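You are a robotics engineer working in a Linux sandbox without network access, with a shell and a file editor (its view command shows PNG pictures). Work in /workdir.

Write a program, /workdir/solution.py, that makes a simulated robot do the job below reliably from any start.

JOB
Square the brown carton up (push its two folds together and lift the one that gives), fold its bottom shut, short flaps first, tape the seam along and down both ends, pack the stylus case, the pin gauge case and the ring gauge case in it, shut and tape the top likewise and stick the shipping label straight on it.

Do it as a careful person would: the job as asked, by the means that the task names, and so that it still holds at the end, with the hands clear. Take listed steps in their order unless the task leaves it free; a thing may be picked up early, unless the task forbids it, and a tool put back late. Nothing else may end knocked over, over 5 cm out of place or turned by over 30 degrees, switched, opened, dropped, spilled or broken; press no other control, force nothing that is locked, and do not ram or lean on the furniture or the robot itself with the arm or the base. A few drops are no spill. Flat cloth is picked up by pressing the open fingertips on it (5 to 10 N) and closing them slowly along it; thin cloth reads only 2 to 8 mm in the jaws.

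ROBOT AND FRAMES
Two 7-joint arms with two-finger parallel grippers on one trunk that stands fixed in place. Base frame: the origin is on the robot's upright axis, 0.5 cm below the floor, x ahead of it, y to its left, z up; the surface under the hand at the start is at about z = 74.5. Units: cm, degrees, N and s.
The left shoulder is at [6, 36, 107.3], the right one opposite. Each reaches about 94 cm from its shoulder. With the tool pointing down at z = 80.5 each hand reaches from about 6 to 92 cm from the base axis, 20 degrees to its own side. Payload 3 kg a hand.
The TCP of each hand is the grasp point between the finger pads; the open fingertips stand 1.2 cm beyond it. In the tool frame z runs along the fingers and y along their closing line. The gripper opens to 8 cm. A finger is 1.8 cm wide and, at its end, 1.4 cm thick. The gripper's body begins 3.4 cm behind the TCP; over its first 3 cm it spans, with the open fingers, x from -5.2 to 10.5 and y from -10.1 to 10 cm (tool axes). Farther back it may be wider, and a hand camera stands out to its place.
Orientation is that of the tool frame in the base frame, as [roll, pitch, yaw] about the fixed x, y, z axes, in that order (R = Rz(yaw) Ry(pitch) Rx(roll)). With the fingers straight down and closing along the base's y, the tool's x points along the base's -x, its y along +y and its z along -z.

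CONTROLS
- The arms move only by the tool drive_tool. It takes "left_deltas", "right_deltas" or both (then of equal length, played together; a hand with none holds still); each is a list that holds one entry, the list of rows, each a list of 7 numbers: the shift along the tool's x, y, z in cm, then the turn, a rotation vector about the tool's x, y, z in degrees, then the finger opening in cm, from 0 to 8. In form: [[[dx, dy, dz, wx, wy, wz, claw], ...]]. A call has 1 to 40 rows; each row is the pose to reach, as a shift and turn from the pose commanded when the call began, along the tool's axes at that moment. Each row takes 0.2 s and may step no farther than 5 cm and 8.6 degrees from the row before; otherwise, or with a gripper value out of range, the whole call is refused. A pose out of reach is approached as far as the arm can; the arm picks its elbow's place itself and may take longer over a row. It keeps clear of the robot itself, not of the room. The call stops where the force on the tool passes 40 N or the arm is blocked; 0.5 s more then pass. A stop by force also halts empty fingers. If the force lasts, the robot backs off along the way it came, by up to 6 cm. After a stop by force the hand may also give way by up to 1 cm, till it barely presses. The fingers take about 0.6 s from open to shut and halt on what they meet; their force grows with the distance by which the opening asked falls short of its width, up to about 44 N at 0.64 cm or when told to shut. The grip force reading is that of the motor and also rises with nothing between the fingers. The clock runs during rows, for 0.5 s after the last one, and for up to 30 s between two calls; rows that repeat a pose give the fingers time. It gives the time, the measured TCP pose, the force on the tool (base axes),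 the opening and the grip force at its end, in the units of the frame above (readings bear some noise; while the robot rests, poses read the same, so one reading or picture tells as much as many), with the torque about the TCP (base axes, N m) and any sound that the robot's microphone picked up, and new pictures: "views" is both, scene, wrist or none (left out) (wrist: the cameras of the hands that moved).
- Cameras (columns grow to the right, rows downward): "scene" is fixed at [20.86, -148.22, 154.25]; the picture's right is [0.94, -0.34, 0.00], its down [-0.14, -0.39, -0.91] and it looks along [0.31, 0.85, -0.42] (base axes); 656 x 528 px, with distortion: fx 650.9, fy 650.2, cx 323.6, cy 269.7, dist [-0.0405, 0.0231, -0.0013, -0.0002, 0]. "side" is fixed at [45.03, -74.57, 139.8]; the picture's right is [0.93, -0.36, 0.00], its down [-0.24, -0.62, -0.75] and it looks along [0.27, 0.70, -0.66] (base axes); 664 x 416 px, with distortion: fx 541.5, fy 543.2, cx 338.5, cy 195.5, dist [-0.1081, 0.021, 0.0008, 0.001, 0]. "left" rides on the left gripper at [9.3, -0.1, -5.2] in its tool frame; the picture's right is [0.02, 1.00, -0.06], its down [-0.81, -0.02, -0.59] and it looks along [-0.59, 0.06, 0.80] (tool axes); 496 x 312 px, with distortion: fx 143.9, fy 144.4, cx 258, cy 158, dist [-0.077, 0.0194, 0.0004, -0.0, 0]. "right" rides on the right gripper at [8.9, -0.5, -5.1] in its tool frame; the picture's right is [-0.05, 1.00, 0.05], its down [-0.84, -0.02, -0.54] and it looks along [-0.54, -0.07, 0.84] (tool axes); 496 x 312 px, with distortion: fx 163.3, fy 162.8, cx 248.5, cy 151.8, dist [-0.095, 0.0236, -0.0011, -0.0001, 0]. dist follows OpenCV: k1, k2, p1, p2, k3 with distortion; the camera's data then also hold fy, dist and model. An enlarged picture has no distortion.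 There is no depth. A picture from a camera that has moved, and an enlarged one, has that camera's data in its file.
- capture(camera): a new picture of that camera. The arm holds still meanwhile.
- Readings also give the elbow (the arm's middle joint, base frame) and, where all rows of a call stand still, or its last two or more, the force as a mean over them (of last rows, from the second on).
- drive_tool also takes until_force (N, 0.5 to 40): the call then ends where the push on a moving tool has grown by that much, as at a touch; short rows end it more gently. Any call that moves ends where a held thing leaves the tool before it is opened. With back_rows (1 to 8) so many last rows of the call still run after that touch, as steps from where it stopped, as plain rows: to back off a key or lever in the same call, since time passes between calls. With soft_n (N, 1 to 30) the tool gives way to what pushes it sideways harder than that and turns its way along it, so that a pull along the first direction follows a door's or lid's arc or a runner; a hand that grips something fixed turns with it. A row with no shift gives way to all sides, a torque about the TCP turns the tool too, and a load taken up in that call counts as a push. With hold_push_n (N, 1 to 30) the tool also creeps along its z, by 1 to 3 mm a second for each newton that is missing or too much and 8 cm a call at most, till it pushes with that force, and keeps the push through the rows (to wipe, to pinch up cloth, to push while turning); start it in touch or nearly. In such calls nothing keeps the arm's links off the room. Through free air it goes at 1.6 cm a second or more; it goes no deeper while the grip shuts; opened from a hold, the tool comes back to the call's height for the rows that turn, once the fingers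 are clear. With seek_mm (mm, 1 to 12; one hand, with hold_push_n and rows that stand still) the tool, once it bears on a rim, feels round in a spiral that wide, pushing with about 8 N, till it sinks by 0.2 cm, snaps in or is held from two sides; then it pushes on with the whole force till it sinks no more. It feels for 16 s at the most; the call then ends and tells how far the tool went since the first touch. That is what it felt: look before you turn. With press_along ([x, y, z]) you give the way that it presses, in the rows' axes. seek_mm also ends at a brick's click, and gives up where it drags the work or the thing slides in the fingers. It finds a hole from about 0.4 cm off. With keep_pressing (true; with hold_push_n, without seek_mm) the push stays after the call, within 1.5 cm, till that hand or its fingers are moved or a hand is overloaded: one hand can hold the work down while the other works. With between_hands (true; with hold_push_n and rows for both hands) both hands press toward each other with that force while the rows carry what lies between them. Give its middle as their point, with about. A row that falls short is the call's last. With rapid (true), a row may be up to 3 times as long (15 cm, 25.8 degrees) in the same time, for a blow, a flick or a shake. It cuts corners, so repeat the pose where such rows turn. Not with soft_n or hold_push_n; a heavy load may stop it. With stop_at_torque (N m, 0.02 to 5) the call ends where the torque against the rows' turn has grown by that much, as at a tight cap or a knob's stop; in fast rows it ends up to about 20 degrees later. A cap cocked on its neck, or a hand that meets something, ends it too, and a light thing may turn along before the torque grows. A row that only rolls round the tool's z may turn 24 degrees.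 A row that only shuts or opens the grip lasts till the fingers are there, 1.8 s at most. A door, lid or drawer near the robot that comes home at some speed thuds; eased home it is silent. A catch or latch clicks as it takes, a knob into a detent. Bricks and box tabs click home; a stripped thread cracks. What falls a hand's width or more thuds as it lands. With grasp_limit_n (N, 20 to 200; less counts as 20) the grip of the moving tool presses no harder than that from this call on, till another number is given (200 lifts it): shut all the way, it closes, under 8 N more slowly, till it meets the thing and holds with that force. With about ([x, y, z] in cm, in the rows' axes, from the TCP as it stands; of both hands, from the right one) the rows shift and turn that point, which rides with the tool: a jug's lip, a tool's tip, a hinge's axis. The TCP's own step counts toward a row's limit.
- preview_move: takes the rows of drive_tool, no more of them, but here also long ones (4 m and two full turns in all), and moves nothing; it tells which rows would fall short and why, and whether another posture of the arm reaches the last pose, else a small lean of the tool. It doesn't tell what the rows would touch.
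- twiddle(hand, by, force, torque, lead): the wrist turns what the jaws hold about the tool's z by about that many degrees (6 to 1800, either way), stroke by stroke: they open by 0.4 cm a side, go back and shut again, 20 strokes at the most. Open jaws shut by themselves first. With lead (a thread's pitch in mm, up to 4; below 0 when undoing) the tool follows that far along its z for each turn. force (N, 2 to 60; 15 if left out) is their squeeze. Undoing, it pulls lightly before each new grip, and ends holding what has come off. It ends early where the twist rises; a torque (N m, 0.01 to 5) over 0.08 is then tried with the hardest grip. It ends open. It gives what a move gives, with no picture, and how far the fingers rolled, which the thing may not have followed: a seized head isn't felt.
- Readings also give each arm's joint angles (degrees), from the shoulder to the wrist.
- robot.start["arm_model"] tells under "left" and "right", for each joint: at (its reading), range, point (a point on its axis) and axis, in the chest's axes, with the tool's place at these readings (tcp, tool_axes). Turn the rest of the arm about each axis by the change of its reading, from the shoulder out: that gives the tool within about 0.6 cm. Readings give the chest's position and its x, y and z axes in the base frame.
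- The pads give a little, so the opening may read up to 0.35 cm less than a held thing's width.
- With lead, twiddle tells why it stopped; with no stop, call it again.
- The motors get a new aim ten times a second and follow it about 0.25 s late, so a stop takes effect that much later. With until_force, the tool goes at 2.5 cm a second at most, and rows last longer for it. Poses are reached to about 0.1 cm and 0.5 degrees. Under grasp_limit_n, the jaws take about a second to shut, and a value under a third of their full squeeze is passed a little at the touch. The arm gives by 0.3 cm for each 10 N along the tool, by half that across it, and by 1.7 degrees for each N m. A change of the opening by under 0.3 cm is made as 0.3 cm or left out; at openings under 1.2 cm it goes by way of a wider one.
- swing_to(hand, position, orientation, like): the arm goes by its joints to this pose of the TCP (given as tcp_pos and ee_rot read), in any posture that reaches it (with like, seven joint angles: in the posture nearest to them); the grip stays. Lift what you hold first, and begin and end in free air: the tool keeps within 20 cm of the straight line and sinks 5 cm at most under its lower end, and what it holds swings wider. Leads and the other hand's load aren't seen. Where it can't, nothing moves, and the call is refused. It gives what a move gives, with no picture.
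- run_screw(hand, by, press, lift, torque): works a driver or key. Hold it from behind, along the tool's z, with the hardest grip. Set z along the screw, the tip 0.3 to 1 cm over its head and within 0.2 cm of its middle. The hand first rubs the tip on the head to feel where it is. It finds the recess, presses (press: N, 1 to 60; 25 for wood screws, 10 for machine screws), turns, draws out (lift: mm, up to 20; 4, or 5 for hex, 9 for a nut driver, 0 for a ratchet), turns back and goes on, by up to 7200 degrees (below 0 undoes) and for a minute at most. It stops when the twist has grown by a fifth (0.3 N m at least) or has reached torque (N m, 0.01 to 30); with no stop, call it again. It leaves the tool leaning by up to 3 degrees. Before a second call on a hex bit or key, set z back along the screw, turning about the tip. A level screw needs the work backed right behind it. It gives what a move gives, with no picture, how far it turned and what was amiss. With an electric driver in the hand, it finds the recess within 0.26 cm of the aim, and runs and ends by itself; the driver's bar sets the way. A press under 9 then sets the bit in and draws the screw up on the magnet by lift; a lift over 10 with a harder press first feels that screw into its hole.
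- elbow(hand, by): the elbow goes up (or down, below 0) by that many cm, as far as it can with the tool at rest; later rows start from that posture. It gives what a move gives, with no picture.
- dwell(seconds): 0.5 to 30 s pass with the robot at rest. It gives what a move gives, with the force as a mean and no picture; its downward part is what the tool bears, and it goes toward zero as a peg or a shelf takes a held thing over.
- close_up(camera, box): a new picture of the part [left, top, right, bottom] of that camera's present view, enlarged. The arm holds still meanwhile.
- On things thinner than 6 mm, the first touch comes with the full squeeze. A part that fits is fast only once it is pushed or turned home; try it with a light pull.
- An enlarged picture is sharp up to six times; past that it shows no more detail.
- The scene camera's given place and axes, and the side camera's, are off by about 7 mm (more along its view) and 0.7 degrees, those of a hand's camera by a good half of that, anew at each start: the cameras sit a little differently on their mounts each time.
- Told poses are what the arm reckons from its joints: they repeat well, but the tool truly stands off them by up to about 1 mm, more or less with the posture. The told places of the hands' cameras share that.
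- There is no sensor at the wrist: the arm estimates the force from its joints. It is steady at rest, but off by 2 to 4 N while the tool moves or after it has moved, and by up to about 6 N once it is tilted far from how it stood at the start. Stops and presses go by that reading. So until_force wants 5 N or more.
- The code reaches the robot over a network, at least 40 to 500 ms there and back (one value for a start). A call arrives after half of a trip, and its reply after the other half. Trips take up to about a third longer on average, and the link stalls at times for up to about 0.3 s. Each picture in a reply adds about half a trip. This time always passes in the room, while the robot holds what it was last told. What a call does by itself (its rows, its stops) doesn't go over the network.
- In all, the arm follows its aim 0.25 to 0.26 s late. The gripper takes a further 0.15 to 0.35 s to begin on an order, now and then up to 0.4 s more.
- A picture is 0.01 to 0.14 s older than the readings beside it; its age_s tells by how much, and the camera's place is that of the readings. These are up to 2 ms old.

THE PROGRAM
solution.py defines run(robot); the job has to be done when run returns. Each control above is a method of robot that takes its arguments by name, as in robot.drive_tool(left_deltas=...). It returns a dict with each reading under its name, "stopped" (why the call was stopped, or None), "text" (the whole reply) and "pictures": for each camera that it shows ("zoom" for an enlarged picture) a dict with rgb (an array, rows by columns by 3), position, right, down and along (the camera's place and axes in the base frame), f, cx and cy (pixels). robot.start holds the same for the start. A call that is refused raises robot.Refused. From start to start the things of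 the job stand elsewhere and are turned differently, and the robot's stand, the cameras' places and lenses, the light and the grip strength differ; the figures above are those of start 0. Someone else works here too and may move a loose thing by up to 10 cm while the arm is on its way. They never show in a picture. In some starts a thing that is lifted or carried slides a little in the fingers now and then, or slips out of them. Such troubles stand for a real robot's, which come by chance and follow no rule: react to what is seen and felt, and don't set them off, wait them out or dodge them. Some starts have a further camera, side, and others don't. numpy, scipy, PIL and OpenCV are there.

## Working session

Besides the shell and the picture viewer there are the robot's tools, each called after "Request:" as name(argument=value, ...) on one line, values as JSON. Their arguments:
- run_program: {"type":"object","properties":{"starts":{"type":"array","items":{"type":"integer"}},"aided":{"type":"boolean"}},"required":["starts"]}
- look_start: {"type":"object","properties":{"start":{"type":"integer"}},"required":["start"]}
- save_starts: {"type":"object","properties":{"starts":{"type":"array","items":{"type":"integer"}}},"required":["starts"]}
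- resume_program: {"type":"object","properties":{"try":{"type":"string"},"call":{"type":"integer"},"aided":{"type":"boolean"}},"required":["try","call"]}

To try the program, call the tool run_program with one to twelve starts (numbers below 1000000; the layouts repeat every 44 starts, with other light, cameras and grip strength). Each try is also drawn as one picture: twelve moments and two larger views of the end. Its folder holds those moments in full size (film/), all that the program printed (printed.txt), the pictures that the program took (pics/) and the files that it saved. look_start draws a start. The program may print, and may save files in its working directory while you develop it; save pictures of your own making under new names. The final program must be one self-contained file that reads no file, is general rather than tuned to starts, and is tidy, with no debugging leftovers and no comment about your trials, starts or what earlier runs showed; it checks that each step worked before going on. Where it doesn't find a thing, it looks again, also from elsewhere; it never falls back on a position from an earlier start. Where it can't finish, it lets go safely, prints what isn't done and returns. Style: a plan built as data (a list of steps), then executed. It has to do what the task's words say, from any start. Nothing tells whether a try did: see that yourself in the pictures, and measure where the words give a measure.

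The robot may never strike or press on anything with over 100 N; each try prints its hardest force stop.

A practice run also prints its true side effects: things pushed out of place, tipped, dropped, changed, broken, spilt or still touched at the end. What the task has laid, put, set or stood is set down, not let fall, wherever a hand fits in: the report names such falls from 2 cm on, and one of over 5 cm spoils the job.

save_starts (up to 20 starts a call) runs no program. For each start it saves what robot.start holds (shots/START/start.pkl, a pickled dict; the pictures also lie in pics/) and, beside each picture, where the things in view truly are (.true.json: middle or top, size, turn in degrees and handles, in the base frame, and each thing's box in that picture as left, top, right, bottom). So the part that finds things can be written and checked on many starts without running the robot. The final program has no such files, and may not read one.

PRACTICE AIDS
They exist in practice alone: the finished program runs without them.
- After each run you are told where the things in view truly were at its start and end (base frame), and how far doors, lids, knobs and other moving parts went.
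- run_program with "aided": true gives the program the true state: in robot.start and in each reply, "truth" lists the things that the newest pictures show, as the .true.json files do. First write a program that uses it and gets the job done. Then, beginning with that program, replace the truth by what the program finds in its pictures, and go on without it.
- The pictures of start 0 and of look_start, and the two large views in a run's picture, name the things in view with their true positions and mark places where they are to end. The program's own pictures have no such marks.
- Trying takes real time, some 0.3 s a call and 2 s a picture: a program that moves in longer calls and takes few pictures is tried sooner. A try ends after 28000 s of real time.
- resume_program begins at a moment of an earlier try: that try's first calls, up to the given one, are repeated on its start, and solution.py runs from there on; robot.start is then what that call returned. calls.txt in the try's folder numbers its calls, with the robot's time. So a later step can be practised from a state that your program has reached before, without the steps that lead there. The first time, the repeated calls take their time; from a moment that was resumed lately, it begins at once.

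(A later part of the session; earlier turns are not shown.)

```bash
cd /workdir && cat src/45_ways.py src/50_bench.py
```

```text
# ---------------------------------------------------------------- the hands' stations, in the carton's frame

def placed(frame, stations):
    """Stations (pose, opening) of a frame, in the base frame."""
    if isinstance(stations, dict):
        return {hand: placed(frame, way) for hand, way in stations.items()}
    if isinstance(stations, list):
        return [placed(frame, station) for station in stations]
    return frame @ stations[0], stations[1]


def moved(station, by):
    return shifted(station[0], by), station[1]


def touching(turn, point, push):
    """The pose in which the fingertips' foremost edge pushes on a point."""
    edge = turn @ [.7 * np.sign(round(turn[:, 0] @ push, 6)), 0, 1]
    return pose(point - .2 * push - edge, turn)


def eyeing(target, yaw, slant, distance):
    """The pose whose camera looks at a target along a yaw, slanted out of the vertical."""
    turn = rot(Z, yaw) @ rot(Y, 34 - slant) @ down(0)
    return pose(target - distance * (heading(yaw) * sin(slant) - Z * cos(slant)) - turn @ [9, 0, -5], turn)


def stop_fold(size, squeeze, corner=0):
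    """The left fingers as a stop for the lower fold. The carton only buckles open if they meet its very middle."""
    height, lean = (np.interp(corner, (12, 60, 76), run) for run in ((.5, .9, 2.2), (10, 20, 27)))
    turn = rot(Y, -lean) @ down(0)
    return pose([squeeze - (size.length + size.width) / 2, 0, height] - turn @ [-.75, 0, 1.05], turn), 4


def lift_fold(size, corner, offset):
    """The edge of the right hand's outer pad on the fold that gives."""
    lean, opening = np.interp(corner, (12, 56, 76), (10, 24, 11)), np.interp(corner, (12, 64), (8, 4))
    fold = np.array([(size.length - size.width) / 2 + size.width * cos(corner), 0, .4 + size.width * sin(corner)])
    turn = axes(-X * sin(lean) - Z * cos(lean), -Y)
    return pose(fold + offset - turn @ [0, -opening / 2, FINGERTIP], turn), opening


def raise_tube(size, corner, tilt, lift):
    """The right hand on a short bottom flap of the carton while that is tipped upright."""
    across = heading(max(corner, 62))
    pinch = pose((size.length / 2 + .2 / sin(corner)) * X + (size.width / 2 - 5.2) * heading(corner) + (size.tube - 1.1) * Z,
                 axes(-Z - across, -across))
    return shifted(tipped(size, corner, tilt) @ pinch, lift * Z)


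def push_short(size, rim, hand, bend, off=0.):
    """One fingertip rolls on a short flap, the other stands round the sharp corner so that the carton can't turn away.

    The fingertip bears beside the flap's middle until the carton is square, and nearer to it from then on.
    At the top of the carton, which is square already, both fingertips bear on the flap."""
    inward, opening = -SIDE[hand] * X, size.width / 2 - 1.5 + np.clip(off - 1.2, 0, 1.5)
    along, push = inward * sin(bend) + Z * cos(bend), inward * cos(bend) - Z * sin(bend)
    turn = leaning(inward, 68)
    aside, yaw = (2.2, np.interp(bend, (17, 40), (10, -1))) if rim > size.height + 1 else (-opening / 2, 0)
    hinge = (rim - .4) * Z + SIDE[hand] * ([size.length / 2 + .2, aside, 0] + opening / 2 * heading(90 + yaw))
    edge = hinge + 3.2 * along - (.4 + off + 1.4 * sin(max(22 - bend, 0))) * push
    return pose(edge - turn @ [-.7, 0, 1], rot(Z, yaw) @ turn), opening


def hold_down(span, flap, rest, last, side):
    """The way of a hand whose two fingertips follow the edges of two facing flaps down from their rest.

    Where the edges stand farther apart than the fingertips, one of them is brought in first."""
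    def edge(y, bend):
        return y * (span / 2 + .2) * Y + rot(X, y * bend) @ [0, .2 * y, flap - .1] - .45 * Z

    def gap(first, second):
        return edge(side, first) - edge(-side, second)

    def astride(first, second):
        across = gap(first, second)
        return pose(edge(side, first) - across / 2, axes(side * np.cross(across, X), -X)) @ pose(-FINGERTIP * Z)
    ahead = next((bend for bend in np.arange(rest, 75) if np.linalg.norm(gap(bend, rest)) < 9.1), 75)
    poised = shifted(astride(ahead, rest), -edge(side, ahead))
    bends = [(max(bend, ahead), bend) for bend in rest + (last - rest) * np.linspace(0, 1, 32) ** 2]
    gaps = np.linalg.norm([gap(*pair) for pair in bends], axis=1)
    return ([(pose(edge(side, bend), rot(X, -6 * side)) @ poised, 8) for bend in np.linspace(rest - 2, ahead, 6)]
            + [(astride(*pair), opening) for pair, opening in zip(bends, np.clip(8 + gaps - gaps[0], 1.5, 8))])


def hold_shorts(size, rim, rest=60):
    return placed(level(0, size.width / 2 - 4.2, rim - .4, -90), hold_down(size.length, size.flap, rest, 95, -1))


def hold_longs(size, rim, rest=40):
    """The hand leans away from the carton's middle, to leave room for the arm with the gun."""
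    lean = pose(FINGERTIP * Z, rot(Y, -6)) @ pose(-FINGERTIP * Z)
    way = placed(pose([1.8 - size.length / 2, 0, rim]), hold_down(size.width, size.flap, rest, 90, 1))
    return [(T @ lean, opening) for T, opening in way]


def ride_long(size, rim, hand, bend, off=None):
    """A hand's fingers lying on a long flap's edge. They bear down on it, which keeps the carton from tipping."""
    inward = -SIDE[hand] * Y
    along, push = inward * sin(bend) + Z * cos(bend), inward * cos(bend) - Z * sin(bend)
    turn = leaning(inward, np.interp(bend, (10, 45, 70, 90), (86, 72, 62, 46)))
    off = -np.interp(bend, (12, 30, 50, 80), (.8, .5, .3, .2)) if off is None else off
    point = -(size.width / 2 + .2) * inward + (rim + off) * Z + size.flap * along - .2 * push
    return pose(point - turn @ [-.9, 0, .2], turn), 8


def roll_tape(grasp, x, z, tilt):
    """The right hand with the gun upright over the seam and the middle of its roller at x and z."""
    turn = rot(Y, tilt) @ np.column_stack([-Z, X, -Y])
    return pose([x, 0, z] - turn @ ROLLER, turn) @ grasp, 0


def show_gun(size, rim):
    """The gun upright beside the carton, clear of its flaps."""
    return moved(roll_tape(gun_grasp(), 0, rim + size.flap + 3, 0), -12 * Y)


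def tape_course(size, rim):
    """The roller's course as (x, z, tilt): up half the far wall, along the seam, down half the near wall and to the cut.

    It just clears each face; how far it has to be pressed on is felt."""
    end = size.length / 2 + .4
    far, above, near, low = end + 1.25, rim + 1.5, -end - 2.1, rim - size.height / 2 + .5
    return {'start': [(far + 2, rim + 4, 2), (far + 2, low, 2), (far, low, 2)],
            'up': [(far, low, 2), (far, rim - .2, 2)],
            'onto': [(far - .6, above, -3), (end - 2.6, above, -11)],
            'along': [(.9 - end, above, -11)],
            'round': [(-end - .3, above, -25), (near + .2, rim + .6, -58), (near, rim - .8, -65)],
            'down': [(near, rim - .8, -65), (near, low, -65)],
            'cut': [(near, low, tilt) for tilt in (-55, -45, -32)],
            'off': [(near - 3, low, -32), (near - 3, rim + 4, -32)]}


def steady(size, rim):
    """The left hand just over a long flap, leaning so far that the gun passes its camera."""
    return touching(leaning(-Y, 62), np.array([1, size.width / 2 - 1, rim + .3]), -Z), 7


def hold_label(tilt):
    """The left hand on the label's free end, which is bent up; in the label's frame."""
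    return pose(-1.9 * X, axes(X * cos(tilt) - Z * sin(tilt), Y)) @ pose(-3.4 * Z)


def peel_label(*shifts):
    return [shifted(hold_label(35), [along, 0, up]) for along, up in shifts]


def label_place(size):
    """The label lies along the seam, mostly on the right flap and so near the end that the hand can hang over it."""
    return pose([min(9.1 - size.length / 2, 0), 4.9 - size.width / 2, size.height + .15])


def lay_label():
    """The left hand lets the hanging label down on its far edge and sinks round that edge."""
    laid = hold_label(38)
    arc = [5.7 * X + np.interp(slope, (12, 35), (10.55, 10.95)) * (Z * sin(slope) - X * cos(slope)) for slope in (49, 40, 30, 20)]
    return [(pose(place, laid[:3, :3]), 0) for place in (arc[0] + 3 * Z, *arc, laid[:3, 3])]


def pin_label():
    """The right hand just over the label's edge, leaning so far that it passes under the left one."""
    return touching(leaning(heading(105), 65), np.array([2.5, -2.7, .3]), -Z), 0


def roll_over(size, hand, turn, roll, lift, off):
    """The hands astride two opposite corners, while the carton is turned and rolled about that diagonal.

    Only the pads hold on the card, and on a corner they touch it however the fingers are tilted."""
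    corner, inward = np.array([size.length / 2 + .4, size.width / 2 + .4, 0]), -SIDE[hand] * heading(45)
    tilt, height = (np.interp(roll, (0, 180), run) for run in ((35, -20), (size.flap + 1.8, size.height - 1.3)))
    fingers = axes(inward * cos(tilt) - Z * sin(tilt), -Z)
    hold = pose(SIDE[hand] * corner + (1.5 - off - .85 * abs(sin(tilt))) * inward - FINGERTIP * fingers[:, 2], fingers)
    return pose((height + lift) * Z, rot(Z, turn) @ rot(corner, roll)) @ hold, 3


def top_flap(size, hand, long):
    """The frame of the hinge of the short or long top flap that a hand works on; its x points outward."""
    outward = SIDE[hand] * (-Y if long else X)
    return pose((size[long] / 2 + .2) * outward + (size.height + .4 * long - .2) * Z, rot(Z, bearing(outward)))


def spread_flap(size, hand, long, flare, off=0.):
    """The fingertips inside a top flap, bending it outward."""
    push, _, along = rot(Y, flare).T
    point = (size.flap - 1.8) * along - (.2 + off) * push
    return top_flap(size, hand, long) @ touching(rot(Y, 20) @ down(180), point, push), 5


def gather_flap(size, hand, long, flare, off=0.):
    """Nearly upright fingers on the edge of a spread flap. From beneath they would lift the carton instead."""
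    lean, overlap = np.interp(flare, (-25, 10, 40, 75), (22, 8, 8, 22)), np.interp(flare, (30, 70), (1.5, 2.3))
    turn = rot(Y, lean) @ down(180)
    edge = size.flap * rot(Y, flare)[:, 2] - overlap * rot(Y, min(flare, lean))[:, 2] + (.2 + off) * X
    return top_flap(size, hand, long) @ pose(edge - turn @ [-.9, 0, FINGERTIP], turn), 5


def berths(size, name, grasp, values):
    """The two poses, facing either way, in which a hand brings a case nearest to its place on the carton's floor.

    The cases lie across the carton in a row. The gripper is too long to enter, but tilted it dips in with one end."""
    widths = {case: values[4] * CASES[case][1] for case in CASES}
    gap = min((size.length - sum(widths.values()) - 1) / 2, 3)
    length, width, _ = measures(name, values)
    end = size.length / 2 - gap - widths[name] / 2
    x = {STYLI: end, PINS: -end, RING: (widths[PINS] - widths[STYLI]) / 2}[name]
    points = np.r_[apply(grasp, hand_points(width + .7)), KINDS[name].shape(np.r_[0, 0, 0, 0, values[4:]])[0]]
    across = np.linspace(-1, 1, 5) * max((size.width - length) / 2 - 1.2, 0)
    for yaw in (90, -90):
        frames = np.array([pose([x, y, 0], rot(X, hang) @ rot(Y, roll) @ rot(Z, yaw))
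                           for y, hang, roll in product(across, range(-33, 34, 3), range(-21, 22, 3))])
        swept = spread(frames, points)
        out = abs(swept[..., :2]) - np.divide(size[:2], 2) + .2
        below = np.where(out > 0, size.height + np.array([0, .4]) + .1 * np.minimum(out, size.flap), FLOOR).max(-1)
        lifts = (below - swept[..., 2]).max(1)
        yield shifted(frames[lifts.argmin()], lifts.min() * Z) @ grasp


# What a stage of the work needs: the hands' stations, the points that loads sweep, those that have to be on the
# bench, the spots (x, y, yaw) to choose from, further points where no case may lie, and how little and how far an
# arm may be stretched.
Needs = namedtuple('Needs', 'stations swept footing spots room reach', defaults=[np.zeros((0, 3)), (27, 66)])


def spots_at(first_yaw, last_yaw):
    return block(range(40, 78, 2), range(-40, 21, 2), range(first_yaw, last_yaw + 1, 6))


def needs_to_open(size):
    half, stand = (size.length + size.width) / 2, pose([(cos(57) - 1) * size.width / 2, 0, 0])
    footing = block(np.linspace(-half, half, 18), np.linspace(-size.tube / 2, size.tube / 2, 13), (0,))
    return Needs({LEFT: [stop_fold(size, -2), stop_fold(size, 0, 60), stop_fold(size, -3, 76)],
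                  RIGHT: [lift_fold(size, 2, 2 * X), lift_fold(size, 64, X), lift_fold(size, 130, -Z)]
                  + [(stand @ raise_tube(size, 57, tilt, 0) @ pose(-3 * Z), 3) for tilt in (90, 45, 0)]},
                 np.r_[footing, block((-half - 4,), np.linspace(-12, 12, 13), (4,))], footing * .85, spots_at(-122, -50))


def footing_of(size, margin=0.):
    return block(np.linspace(-1, 1, 12), np.linspace(-1, 1, 9), (0,)) * [size.length / 2 + margin, size.width / 2 + margin, 0]


def needs_for_shorts(size, rim):
    stations = {hand: [push_short(size, rim, hand, 0, 4), push_short(size, rim, hand, 110)] for hand in HANDS}
    return Needs(stations, footing_of(size, 3), footing_of(size, 3), spots_at(60, 108))


def needs_to_seal(size, rim, grasp):
    course = [station for part in tape_course(size, rim).values() for station in (part[0], part[-1])]
    taping = [roll_tape(grasp, *station) for station in course]
    stations = {hand: [ride_long(size, rim, hand, bend) for bend in (0, 90)] for hand in HANDS}
    stations[LEFT] += [hold_shorts(size, rim)[-1], hold_longs(size, rim)[-1], steady(size, rim)]
    stations[RIGHT] += taping
    for hand in HANDS if rim > size.height + 1 else ():
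        stations[hand] += [roll_over(size, hand, *step) for step in ((0, 0, 0, 3.5), (40, 90, 10, 0), (30, 180, 0, 3.5))]
    gun = np.concatenate([apply(T @ inverse(grasp), np.concatenate(GUN_PARTS)) for T, _ in taping])
    spots = spots_at(-6, 18)
    x, y, yaw = spots.T
    arms_pass = (x >= 52) & (np.maximum(yaw - 22, -16) <= y) & (y <= np.minimum(yaw, 2))
    return Needs(stations, np.r_[footing_of(size, 3), gun], footing_of(size, 4), spots[arms_pass], reach=(21, 68))


def needs_to_pack(size):
    stations = {hand: [station for long in (0, 1) for station in (
        spread_flap(size, hand, long, 0), spread_flap(size, hand, long, 140), gather_flap(size, hand, long, 80, 2))]
        for hand in HANDS}
    stations[LEFT] += [(pose([x, 0, 18], down(90)), 0) for x in (-8, 8)]
    room = np.concatenate([drum(x, 0, size.width + 5, (0,)) for x in (-3, 3)] + [footing_of(size, 5)])
    return Needs(stations, footing_of(size, 5), footing_of(size, 2), spots_at(114, 150), room)


def needs_to_label(size, label):
    """Spots from which the carton doesn't block the way to the label on its feeder."""
    stations = placed(label_place(size), {LEFT: lay_label(), RIGHT: [pin_label(), moved(pin_label(), [2, -12, 3])]})
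    hand = lowest(sweep((label @ T, 3) for T in peel_label((-4, -1.3), (0, -1.3))))
    spots = spots_at(-18, 18)
    gaps = [np.max(abs(apply(inverse(level(x, y, label[2, 3] - FEEDER_TOP, yaw)), hand)) - np.multiply(size, [.5, .5, 1]), 1).min()
            for x, y, yaw in spots]
    return Needs(stations, footing_of(size, 1), footing_of(size, 2), spots[(np.array(gaps) > 3.5) & (spots[:, 0] >= 48)])


# ---------------------------------------------------------------- room on the bench

def cells(points):
    return tuple(np.clip(np.int32(points[..., k] - AREA[0, 0, k] + .5), 0, AREA.shape[k] - 1) for k in (0, 1))


def lowest(points):
    """The lowest of the points over each patch of ground."""
    points = points[np.argsort(points[:, 2])]
    return points[np.unique(np.floor(points[:, :2] / 1.5), axis=0, return_index=True)[1]]


def sweep(stations):
    return np.concatenate([apply(T, hand_points(opening)) for T, opening in stations])


def strain(hand, tools, shortest, longest):
    """By how much the worst of some poses is too near to the shoulder or too far from it."""
    lengths = stretch(hand, tools)
    return np.maximum(np.maximum(shortest - lengths, lengths - longest), 0).max(-1)


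class Bench:
    """What stands where on the bench, and where there is room to work."""

    def __init__(self, z, edge, leaflet, clutter, things):
        self.z, self.edge, self.clutter, self.things = z, edge, clutter, things
        frame, half = leaflet
        self.leaflet = [apply(frame, block((0, 4), (-half, half), (k - 1.5, k))) for k in np.arange(1.5, 29, 1.5)]
        self.clutter &= self.heights(self.bulk(things), 6) <= z

    def bulk(self, names):
        return [body for name in names for body in KINDS[name].bulk(self.things[name])]

    def fixtures(self):
        return self.leaflet + self.bulk(name for name in self.things if name not in CASES)

    def cases(self):
        return [name for name in CASES if name in self.things]

    def heights(self, bodies, margin):
        """How high the bodies reach within a margin of each cm of the area."""
        tops = np.zeros(AREA.shape[:2], np.float32)
        for body in sorted(bodies, key=lambda body: body[:, 2].max()):
            hull = cv2.convexHull(np.int32((body - AREA[0, 0])[:, 1::-1] * 16))
            cv2.fillConvexPoly(tops, hull, float(body[:, 2].max()), shift=4)
        return cv2.dilate(tops, cv2.getStructuringElement(cv2.MORPH_ELLIPSE, (2 * margin + 1,) * 2))

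    def crowding(self, bodies, points, margins=(1, 2, 4)):
        """For each set of points, the share of the margins round the bodies that it enters."""
        at = cells(points)
        return np.mean([(self.heights(bodies, m)[at] + m / 2 > points[..., 2]).any(-1) for m in margins], 0)

    def overhang(self, points):
        return np.maximum(self.edge[1] - points @ self.edge[0], 0).max(-1)

    def trouble(self, points, room):
        """What it costs to sweep each set of points: fixtures must stay clear, cases in the room have to be set aside."""
        return (40 * self.crowding(self.fixtures(), points) ** 3
                + sum(4 * self.crowding(self.bulk([name]), room, (2, 2, 2, 4)) for name in self.cases()))

    def in_the_way(self, points):
        return [name for name in self.cases() if self.crowding(self.bulk([name]), points, (2,))]

    def spot(self, needs, present, symmetry):
        """The best (x, y, yaw) for a stage of the work, and the points that the stage sweeps there."""
        spots = needs.spots.copy()
        frames = np.array([level(x, y, self.z, yaw) for x, y, yaw in spots])
        costs = (((spots[:, 2] - spots[:, 2].mean()) / 25) ** 2 + ((spots[:, 1] + 10) / 20) ** 2
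                 + 4 * self.overhang(spread(frames, needs.footing)))
        spots[:, 2] = present[2] + wrap(spots[:, 2] - present[2], symmetry)
        effort = np.linalg.norm((spots - present) / [1, 1, 5], axis=1)
        spots[effort < 1.6] = present
        costs += .08 * effort + (effort >= 1.6)
        for hand, stations in needs.stations.items():
            costs += strain(hand, frames[:, None] @ np.array([T for T, _ in stations]), *needs.reach) ** 2 / 2
        points = lowest(np.r_[needs.swept, sweep(needs.stations[LEFT] + needs.stations[RIGHT])])
        few, room = np.argsort(costs)[:1500], np.r_[points, needs.room]
        costs = costs[few] + self.trouble(spread(frames[few], points), spread(frames[few], room))
        x, y, yaw = best = spots[few[costs.argmin()]]
        self.cost = costs.min()  # dev
        return best, apply(level(x, y, self.z, yaw), room)

    def route(self, start, goal, footing):
        """Frames that slide a footing from one (x, y, yaw) to another, if need be turning it on a third spot."""
        def steps(*stops):
            return np.concatenate([np.linspace(a, b, 9)[1:] for a, b in zip(stops, stops[1:])])
        routes = [steps(*np.linspace(start, goal, 4))]
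        for via in (start + goal)[:2] / 2 + block(range(-15, 16, 3), range(-18, 19, 3), (0,))[:, :2]:
            routes.append(steps(start, np.r_[via, start[2]], np.r_[via, goal[2]], goal))
        routes = np.array(routes)
        frames = np.array([[level(x, y, self.z, yaw) for x, y, yaw in route] for route in routes])
        points = spread(frames[:, 1:], footing).reshape(len(routes), -1, 3)
        costs = (.1 * np.linalg.norm(np.diff(routes[..., :2], axis=1), axis=2).sum(1) + self.trouble(points, points)
                 + 40 * (self.heights(self.fixtures(), 0)[cells(points)] > self.z).sum(1) ** .5
                 + 4 * self.overhang(frames[..., :3, 3] - 9 * self.edge[0]))
        return list(frames[costs.argmin()]), points[costs.argmin()]

    def free_places(self, swept, bodies):
        """Places for a case on bare bench or mat, clear of swept points and bodies, each with its room."""
        taken = self.clutter | (self.heights(self.fixtures() + bodies, 2) > 0) | (AREA @ self.edge[0] < self.edge[1])
        low = np.zeros_like(taken)
        low[cells(swept[swept[:, 2] < self.z + 7])] = True
        room, distance = ndimage.distance_transform_edt(~taken), ndimage.distance_transform_edt(~low)
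        free = ((room >= 7) & (distance >= 10))[::2, ::2]
        return AREA[::2, ::2][free] + self.z * Z, (np.minimum(room, 10) + np.minimum(distance, 24) / 3)[::2, ::2][free]
```

```bash
cd /workdir && cat src/10_geom.py src/20_rig.py src/25_shapes.py; ls runs | tail -12; ls runs/121_start36 | head -50
```

```text
"""Square up a carton, shut and tape its bottom, pack three cases, shut and tape its top and label it.

The job is the list PLAN at the end of this file. Units are cm, degrees, N and s; poses are 4 x 4 matrices
in the base frame.
"""
import warnings
from collections import namedtuple
from contextlib import suppress
from copy import copy
from itertools import product

import cv2
import numpy as np
from scipy import ndimage
from scipy.spatial.transform import Rotation

warnings.filterwarnings('ignore', 'Gimbal lock')

X, Y, Z = np.eye(3)
LEFT, RIGHT = HANDS = ('left', 'right')
SIDE = {LEFT: 1, RIGHT: -1}
OTHER = {LEFT: RIGHT, RIGHT: LEFT}


class Failed(Exception):
    """A step did not do what it should."""


class Refusal(Failed):
    """The robot would not take a call."""


class Jolt(Failed):
    """The force on a hand has stopped a move."""


class FalseAlarm(Jolt):
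    """Open fingers that no longer bear on the carton have stopped a move, as if they had lost a load."""


class OutOfReach(Failed):
    """An arm could not follow its way."""


# ---------------------------------------------------------------- geometry

def sin(degrees):
    return np.sin(np.radians(degrees))


def cos(degrees):
    return np.cos(np.radians(degrees))


def wrap(degrees, period=360):
    return (degrees + period / 2) % period - period / 2


def ramp(value, zero, one):
    return np.clip((value - zero) / (one - zero), 0, 1)


def unit(v):
    return np.asarray(v, float) / np.linalg.norm(v)


def heading(yaw):
    return np.array([cos(yaw), sin(yaw), 0.])


def bearing(v):
    return np.degrees(np.arctan2(v[1], v[0]))


def rot(axis, degrees):
    return cv2.Rodrigues(unit(axis) * np.radians(degrees))[0]


def pose(place, turn=np.eye(3)):
    T = np.eye(4)
    T[:3, :3], T[:3, 3] = turn, place
    return T


def level(x, y, z, yaw):
    return pose([x, y, z], rot(Z, yaw))


def inverse(T):
    return pose(-T[:3, :3].T @ T[:3, 3], T[:3, :3].T)


def apply(T, points):
    return np.asarray(points, float) @ T[:3, :3].T + T[:3, 3]


def spread(frames, points):
    """The points in each of many frames."""
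    return points @ np.swapaxes(frames[..., :3, :3], -1, -2) + frames[..., None, :3, 3]


def axes(z, x):
    """The tool's turn with its fingers along z and its camera toward x."""
    z = unit(z)
    x = unit(x - z * (x @ z))
    return np.column_stack([x, np.cross(z, x), z])


def down(yaw):
    """Fingers straight down, the camera looking along the yaw."""
    return axes(-Z, -heading(yaw))


def leaning(toward, lean):
    """Fingers tipped out of the vertical toward a level direction, the camera on the upper side."""
    return axes(toward * sin(lean) - Z * cos(lean), toward * cos(lean) + Z * sin(lean))


def shifted(T, by):
    return pose(T[:3, 3] + by, T[:3, :3])


def apart(A, B):
    """The distance and the angle between two poses."""
    turn = np.clip((np.trace(A[:3, :3].T @ B[:3, :3]) - 1) / 2, -1, 1)
    return np.linalg.norm(A[:3, 3] - B[:3, 3]), np.degrees(np.arccos(turn))


def blend(A, B, share):
    turn = cv2.Rodrigues(A[:3, :3].T @ B[:3, :3])[0]
    return pose(A[:3, 3] + share * (B[:3, 3] - A[:3, 3]), A[:3, :3] @ cv2.Rodrigues(share * turn)[0])


def block(xs, ys, zs):
    return np.array(list(product(xs, ys, zs)), float)


def drum(x, y, radius, zs):
    return np.array([[x + radius * cos(a), y + radius * sin(a), z] for a in range(0, 360, 18) for z in zs])


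# ---------------------------------------------------------------- the robot

FINGERTIP = 1.2
SHOULDER = {hand: np.array([6, 36 * SIDE[hand], 107.3]) for hand in HANDS}
POSTURE = [0., 0., 0., 120., 0., 60., 0.]
SINKING = 11  # cm/s at most, so that a hand never comes down hard on anything


def stretch(hand, tools):
    """How far the wrist is from the shoulder, for one tool pose or many."""
    along = tools[..., :3, 2]
    arm = tools[..., :3, 3] - 20.7 * along - SHOULDER[hand]
    return np.hypot((arm * along).sum(-1), np.linalg.norm(np.cross(arm, along), axis=-1) - 8.8)


def within(hand, T, longest):
    """A pose, drawn toward the shoulder until the arm is stretched no farther than that."""
    options = np.array([shifted(T, -by * heading(bearing(T[:3, 3] - SHOULDER[hand]))) for by in range(30)])
    return options[np.maximum(stretch(hand, options), longest).argmin()]


def rows(start, way):
    """A list of (pose, opening) as the rows that the robot takes."""
    steps = [(inverse(start) @ T, opening) for T, opening in way]
    return [[[float(v) for v in (*D[:3, 3], *Rotation.from_matrix(D[:3, :3]).as_rotvec(degrees=True), opening)]
             for D, opening in steps]]


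class Rig:
    """The two hands and their cameras, driven by poses."""

    def __init__(self, robot):
        self.robot, self.reading, self.heard = robot, robot.start, ''
        self.aim = {hand: self.tool(hand) for hand in HANDS}
        self.claw = {hand: 8. for hand in HANDS}
        self.eyes = {hand: {'mount': np.zeros(6)} for hand in HANDS}

    def tool(self, hand):
        turn = Rotation.from_euler('xyz', self.reading[hand + '_ee_rot'], degrees=True)
        return pose(self.reading[hand + '_tcp_pos'], turn.as_matrix())

    def force(self, hand):
        return np.array(self.reading[hand + '_contact_force'])

    def squeeze(self):
        """How hard the hands press toward each other."""
        return (self.force(LEFT) - self.force(RIGHT)) @ unit((self.tool(LEFT) - self.tool(RIGHT))[:3, 3]) / 2

    def opening(self, hand):
        return self.reading[hand + '_finger_gap']

    def winding(self, hand):
        """How far the shoulder, the upper arm and the forearm are turned."""
        return np.abs(self.reading[hand + '_joint angles'])[[0, 2, 4]]

    def sounds(self):
        """What has been heard since this was last asked."""
        heard, self.heard = self.heard, ''
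        return heard

    def call(self, control, **arguments):
        try:
            reply = getattr(self.robot, control)(**arguments)
        except self.robot.Refused as refusal:
            raise Refusal(f'{control} was refused: {refusal}') from None
        if 'left_tcp_pos' in reply:
            self.reading = reply
            self.heard += ' '.join(line for line in reply['text'].splitlines() if line.startswith('heard'))
        return reply

    def move(self, ways, speed=20, spin=42, **options):
        """Lead the hands in step through their stations, each a pose or (pose, opening).

        Speed is in cm/s and spin in degrees/s. Tells whether a touch that was asked for ended the move."""
        ways = {hand: way if isinstance(way, list) else [way] for hand, way in ways.items()}
        paths = {hand: [(self.aim[hand], self.claw[hand])] for hand in ways}
        for k in range(max(map(len, ways.values()))):
            legs = {}
            for hand, way in ways.items():
                start, opening = paths[hand][-1]
                goal = way[min(k, len(way) - 1)]
                legs[hand] = (start, *goal) if isinstance(goal, tuple) else (start, goal, opening)
            seconds = max(np.divide((*apart(start, goal), start[2, 3] - goal[2, 3]), (speed, spin, SINKING)).max()
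                          for start, goal, _ in legs.values())
            count = max(int(np.ceil(seconds / .2)), 1)
            for hand, (start, goal, opening) in legs.items():
                paths[hand] += [(blend(start, goal, (n + 1) / count), opening) for n in range(count)]
        return self.follow({hand: path[1:] for hand, path in paths.items()}, options, jolts=.9 + (speed < 8))

    def follow(self, paths, options, jolts):
        """Play rows call by call, going on after so many jolts: card that snaps into place can stop a slow move."""
        while all(paths.values()):
            count = min([40] + [k for hand, path in paths.items() for k, (T, _) in enumerate(path[:40])
                                if apart(self.aim[hand], T)[1] > 165])
            try:
                if self.drive({hand: path[:count] for hand, path in paths.items()}, options):
                    return True
            except Jolt as jolt:
                jolts -= .2 if isinstance(jolt, FalseAlarm) else 1
                misses = np.max([[sum(apart(self.aim[hand], T)) for T, _ in path[:count]] for hand, path in paths.items()], 0)
                if jolts < 0 or misses.min() > 4:
                    raise
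                return self.follow({hand: path[misses.argmin():] for hand, path in paths.items()}, options, jolts)
            paths = {hand: path[count - 1:] if path[count:] else [] for hand, path in paths.items()}
        return False

    def drive(self, paths, options):
        deltas = {hand + '_deltas': rows(self.aim[hand], path) for hand, path in paths.items()}
        reply = self.call('drive_tool', **deltas, **options)
        stopped, short = reply['stopped'], False
        for hand, path in paths.items():
            self.aim[hand], self.claw[hand] = path[-1]
            distance, angle = apart(self.aim[hand], self.tool(hand))
            beyond = f'{hand} hand out of reach' in reply['text']
            short |= beyond and (distance > 1.2 or angle > 6)
            if stopped or (distance > .35 or angle > 1.5) and (beyond or np.linalg.norm(self.force(hand)) < 4):
                self.aim[hand] = self.tool(hand)
        if stopped and any(f'({hand} hand): the held thing left' in stopped and self.claw[hand] > 2 for hand in paths):
            raise FalseAlarm(stopped)
        if stopped and 'as was asked' not in stopped:
            raise (Jolt if 'passed its limit' in stopped and 'other arm' not in stopped else Failed)(stopped)
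        if short and not stopped:
            raise OutOfReach('a pose is out of reach')
        return bool(stopped)

    def shift(self, hand, by, speed=20, **options):
        return self.move({hand: shifted(self.aim[hand], by)}, speed, **options)

    def press(self, hand, way, force, step=.2, sound=None):
        """Creep along a direction until the push has grown by a force or a sound is heard. Gives the shift."""
        idle, known = self.force(hand), len(self.heard)
        for count in range(1, 11):
            self.shift(hand, step * way)
            if (idle - self.force(hand)) @ way > force or sound and sound in self.heard[known:]:
                return count * step * way
        raise Failed(f'the {hand} hand feels nothing where it should')

    def wait(self, seconds):
        self.call('dwell', seconds=seconds)

    def grip(self, hand, opening, **options):
        self.move({hand: [(self.aim[hand], opening)] * 3}, 1, **options)
        return self.opening(hand)

    def clasp(self, hand, width, **options):
        """Shut the fingers on a hard thing, meeting it in small steps so that they don't strike it."""
        self.move({hand: [(self.aim[hand], width + gap) for gap in np.arange(1.2, -.5, -.32)]}, 1, **options)
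        return self.grip(hand, 0)

    def swing(self, hand, T):
        """Go to a pose by the joints, into the arm's easiest posture."""
        self.call('swing_to', hand=hand, position=T[:3, 3].tolist(), like=POSTURE,
                  orientation=Rotation.from_matrix(T[:3, :3]).as_euler('xyz', degrees=True).tolist())
        self.aim[hand] = self.tool(hand)

    def look(self, hand, at=None):
        """A picture of a hand's camera, enlarged round some points if they are given."""
        eye, tool = self.eyes[hand], self.tool(hand)
        if at is None:
            picture = self.call('capture', camera=hand)['pictures'][hand]
            eye['last'] = View(picture, self.tool(hand), self.opening(hand), eye)
            return eye['last']
        last = eye['last']
        pixels = last.pixels(last.flat(apply(last.tool @ inverse(tool), at)))
        size = np.array(last.clear.shape[::-1])
        half = size * np.clip((np.ptp(pixels, axis=0) / size).max() * .75, 1 / 12, 1 / 2)
        middle = np.clip((pixels.min(0) + pixels.max(0)) / 2, half, size - half)
        box = np.r_[middle - half, middle + half].round().astype(int).tolist()
        return View(self.call('close_up', camera=hand, box=box)['pictures']['zoom'], tool, self.opening(hand), eye)


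# ---------------------------------------------------------------- shapes of the hand and the things

def hand_parts(opening):
    """Convex parts that enclose the fingers and the gripper's body, in the tool frame."""
    inner = opening / 2 - .4
    fingers = [np.r_[block((-1.3, 1.3), (s * inner, s * (inner + 2.2)), (1.7,)),
                     block((-1.6, 1.6), (s * inner, s * (inner + 3.8)), (-3.5,))] for s in (1, -1)]
    return fingers + [block((-3, 2.6), (-10.4, 10.4), (-3.2, -5))]


def hand_points(opening):
    """Points on the fingers, the gripper, its camera and the wrist, in the tool frame."""
    fingers = [block((-.9, .9), (-y, y), (z,)) for y, z in np.linspace((opening / 2 + 1.4, 1.2), (opening / 2 + 2.6, -2.7), 5)]
    return np.concatenate([*fingers, block((-1.9, 1.9), np.linspace(-10.2, 10.2, 21), (-3.5,)),
                           block((-2.4, 2.4), (-10.2, -7, 7, 10.2), (-5, -7, -9)), block((-5.2,), (-2, 2), (-5, -9.5)),
                           block((4, 6), (0,), (-4.7,)), block((8, 10.5), (-1.2, 1.2), (-4, -6.4)),
                           drum(0, 0, 5.5, (-14, -20, -27))[::2]])


def skin(bodies):
    """Points spread through convex bodies."""
    return np.concatenate([np.linspace(body[:, None], body, 9).reshape(-1, 3) for body in bodies])


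def flat_carton(values):
    """The flat carton. Its x runs from the fold that stays to the fold that gives."""
    x, y, yaw, z, length, breadth, width = values
    a, b, wall, rise = length / 2, breadth / 2, (breadth - width) / 2, .035 * width

    def slab(start, end, half, low, high, thickness=.4):
        return np.r_[block((start,), (-half, half), (low, low + thickness)), block((end,), (-half, half), (high, high + thickness))]
    parts = (slab(-a, a, wall, 0, rise, .8),
             slab(.35 - a, a - width - .35, b, 0, 0), slab(a - width + .35, a - .35, b - .45, 0, rise),
             slab(.35 - a, width - a - .35, b - .45, .4, rise + .4), slab(width - a + .35, a - .35, b, rise + .4, rise + .4))
    return [apply(level(x, y, z, yaw), part) for part in parts]


class Size(namedtuple('Size', 'length width height')):
    """The carton's measures between its creases."""

    @property
    def flap(self):
        return self.width / 2 + .2

    @property
    def tube(self):
        return self.height + 2 * self.flap


FLOOR = .75  # the height of the carton's floor on its two layers of flaps


def open_carton(size, rim, lying=False):
    """The shape of the opened carton, its x along the seam and its upper flaps hinged at the height rim.

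    Its values are x, y, yaw, z, the angle of its corners and the bends of the short and the long flaps."""
    def shape(values):
        x, y, yaw, z, corner, short, long = values
        along, across = size.length / 2 * X, size.width / 2 * heading(corner)
        walls, flaps, slab = [], [], block((-1, 1), (-1, 1), (0, 1))
        for side, (out, hinge, bend, drop) in product((1, -1), ((along, across, short, .4), (across, along, long, 0))):
            inward = -side * unit(out - unit(hinge) * (out @ unit(hinge)))
            foot = side * out - .2 * inward
            edges = [hinge - .35 * unit(hinge), .2 * (inward * cos(bend) - Z * sin(bend)),
                     size.flap * (inward * sin(bend) + Z * cos(bend))]
            walls.append(foot + slab @ [hinge, .2 * inward, (rim if short else rim + size.flap - .2) * Z])
            flaps.append(foot + (rim - drop) * Z + slab @ edges)
        parts = [np.concatenate(walls)] + flaps * bool(short)
        frame = level(x, y, z, yaw) @ (tipped(size, corner, 90) if lying else np.eye(4))
        return [apply(frame, part) for part in parts]
    return shape


def tipped(size, corner, tilt):
    """The standing carton's frame when it is tipped about its seam and just touches the bench."""
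    middle = size.tube / 2 * cos(tilt) + (size.width * sin(corner) / 2 + .4) * sin(tilt)
    return pose(middle * Z, rot(X, tilt)) @ pose(-size.tube / 2 * Z)


def upright_at(x, y, yaw, z):
    """The values of a rigid thing: its place, its scale and the number of the face that it rests on."""
    return np.array([x, y, yaw, z, 1., 0])


def rigid(*faces):
    return lambda values: [apply(frame_of(values), part * values[4]) for part in faces[int(values[5])]]


def frame_of(values):
    return level(*values[[0, 1, 3, 2]])


def box(length, width, height):
    slab = block((-.5, .5), (-.5, .5), (0, 1))
    return rigid([slab * [length, width, height]], [slab * [length, height, width]])


# The tape gun lies on its side; its x runs from the middle of the handle to the head.
HANDLE = block((-6, 6.8), (-1.1, 1.1), (1.4, 4.4))
ROLL = drum(12.8, 2.7, 5.5, (.5, 5.3))
HUB = drum(12.8, 2.7, 3.7, (5.4,))
BUTT, ROLLER = np.array([[-4.3, 0, 2.9], [23.4, -3.6, 2.9]])
PLATE = np.array([[x, y, z] for x, y in ((5.3, -1.7), (23.2, -4.3), (23.7, -3.4), (15.8, 3.6), (5.3, 3.7)) for z in (0, .3)])
GUN_PARTS = HANDLE, ROLL, PLATE, np.r_[drum(*ROLLER[:2], 1.3, (.5, 5.3)), block((15,), (-2.5, 0), (.5, 5.3))]
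UPRIGHT, OVERTURNED, ROLL_UP, ROLL_DOWN = range(4)
GUN_RESTS = [pose(height * Z, rot(Y, -pitch) @ rot(X, roll)) @ pose(-BUTT[2] * Z)
             for roll, pitch, height in ((0, 0, 2.9), (180, 0, 2.8), (90, 7, 1.8), (-90, 22, 3.2))]


def gun(*parts):
    """The gun's shape, of some of its parts for each face that it may rest on."""
    return rigid(*([apply(rest, part) for part in some] for rest, some in zip(GUN_RESTS, parts)))


def gun_grasp(along=5, depth=2.6, droop=8):
    """The right hand's pose on the gun's handle."""
    return pose([along, 0, depth], down(0) @ rot(Y, -droop))


# A thing's shape, its colour for each face that it may rest on, after how many degrees it looks the same again, and
# the room that it takes up.
Kind = namedtuple('Kind', 'shape colours symmetry bulk')
GUN, FEEDER, PINS, STYLI, RING = 'tape gun', 'label feeder', 'pin gauge case', 'stylus case', 'ring gauge case'
CASES = {STYLI: (10.8, 3.2, 2.55), PINS: (8.4, 4.5, 2.95), RING: (5.3, 5.3, 3.15)}
KINDS = {
    GUN: Kind(gun([HANDLE, HUB], *[GUN_PARTS] * 3), ['red'] + ['orange or shiny'] * 3, 360, gun(*[GUN_PARTS] * 4)),
    FEEDER: Kind(box(11.4, 11.4, 7.4), ['black'], 90, box(13.5, 13.5, 7.6)),
    PINS: Kind(box(*CASES[PINS]), ['red'] * 2, 180, box(*CASES[PINS])),
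    STYLI: Kind(box(*CASES[STYLI]), ['blue'] * 2, 180, box(*CASES[STYLI])),
    RING: Kind(box(*CASES[RING]), ['brown'] * 2, 90, box(*CASES[RING])),
}
FEEDER_TOP = 7.55
LABEL = Kind(box(11.4, 7.6, .02), ['white'], 180, None)


def symmetry_of(kind, values):
    return int(max(kind.symmetry, 180 * values[5]))


def change(name, before, after):
    """How far a thing is from lying as it did."""
    x, y, yaw, _, _, face = after - before
    return np.linalg.norm([x, y, wrap(yaw, symmetry_of(KINDS[name], after)) / 6, 4 * bool(face)])


def measures(name, values):
    """The length, width and height of a case as it lies, or those of the gun's handle."""
    return np.ptp(KINDS[name].shape(np.r_[0, 0, 0, 0, values[4:]])[0], axis=0)
120_start22
120_start24
121_start27
121_start28
121_start29
121_start30
121_start31
121_start32
121_start33
121_start34
121_start35
121_start36
calls.txt
film
film.png
fit_012_carton.jpg
fit_014_carton.jpg
fit_016_carton.jpg
fit_018_carton.jpg
fit_020_carton.jpg
fit_022_carton.jpg
fit_029_tape.jpg
fit_030_tape.jpg
fit_031_label.jpg
fit_032_label.jpg
fit_033_label.jpg
fit_034_label.jpg
fit_035_pin.jpg
fit_036_pin.jpg
fit_037_stylus.jpg
fit_038_stylus.jpg
fit_039_ring.jpg
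fit_040_ring.jpg
fit_043_pin.jpg
fit_055_stylus.jpg
fit_056_stylus.jpg
fit_070_carton.jpg
fit_071_carton.jpg
fit_089_carton.jpg
fit_090_carton.jpg
fit_099_carton.jpg
fit_100_carton.jpg
fit_111_carton.jpg
fit_112_carton.jpg
fit_120_carton.jpg
fit_121_carton.jpg
fit_133_carton.jpg
fit_134_carton.jpg
fit_145_carton.jpg
fit_146_carton.jpg
fit_157_carton.jpg
fit_158_carton.jpg
fit_169_carton.jpg
fit_170_carton.jpg
fit_181_carton.jpg
fit_182_carton.jpg
fit_193_carton.jpg
fit_194_carton.jpg
log.txt
pics
printed.txt
rep_022_carton.pkl
```

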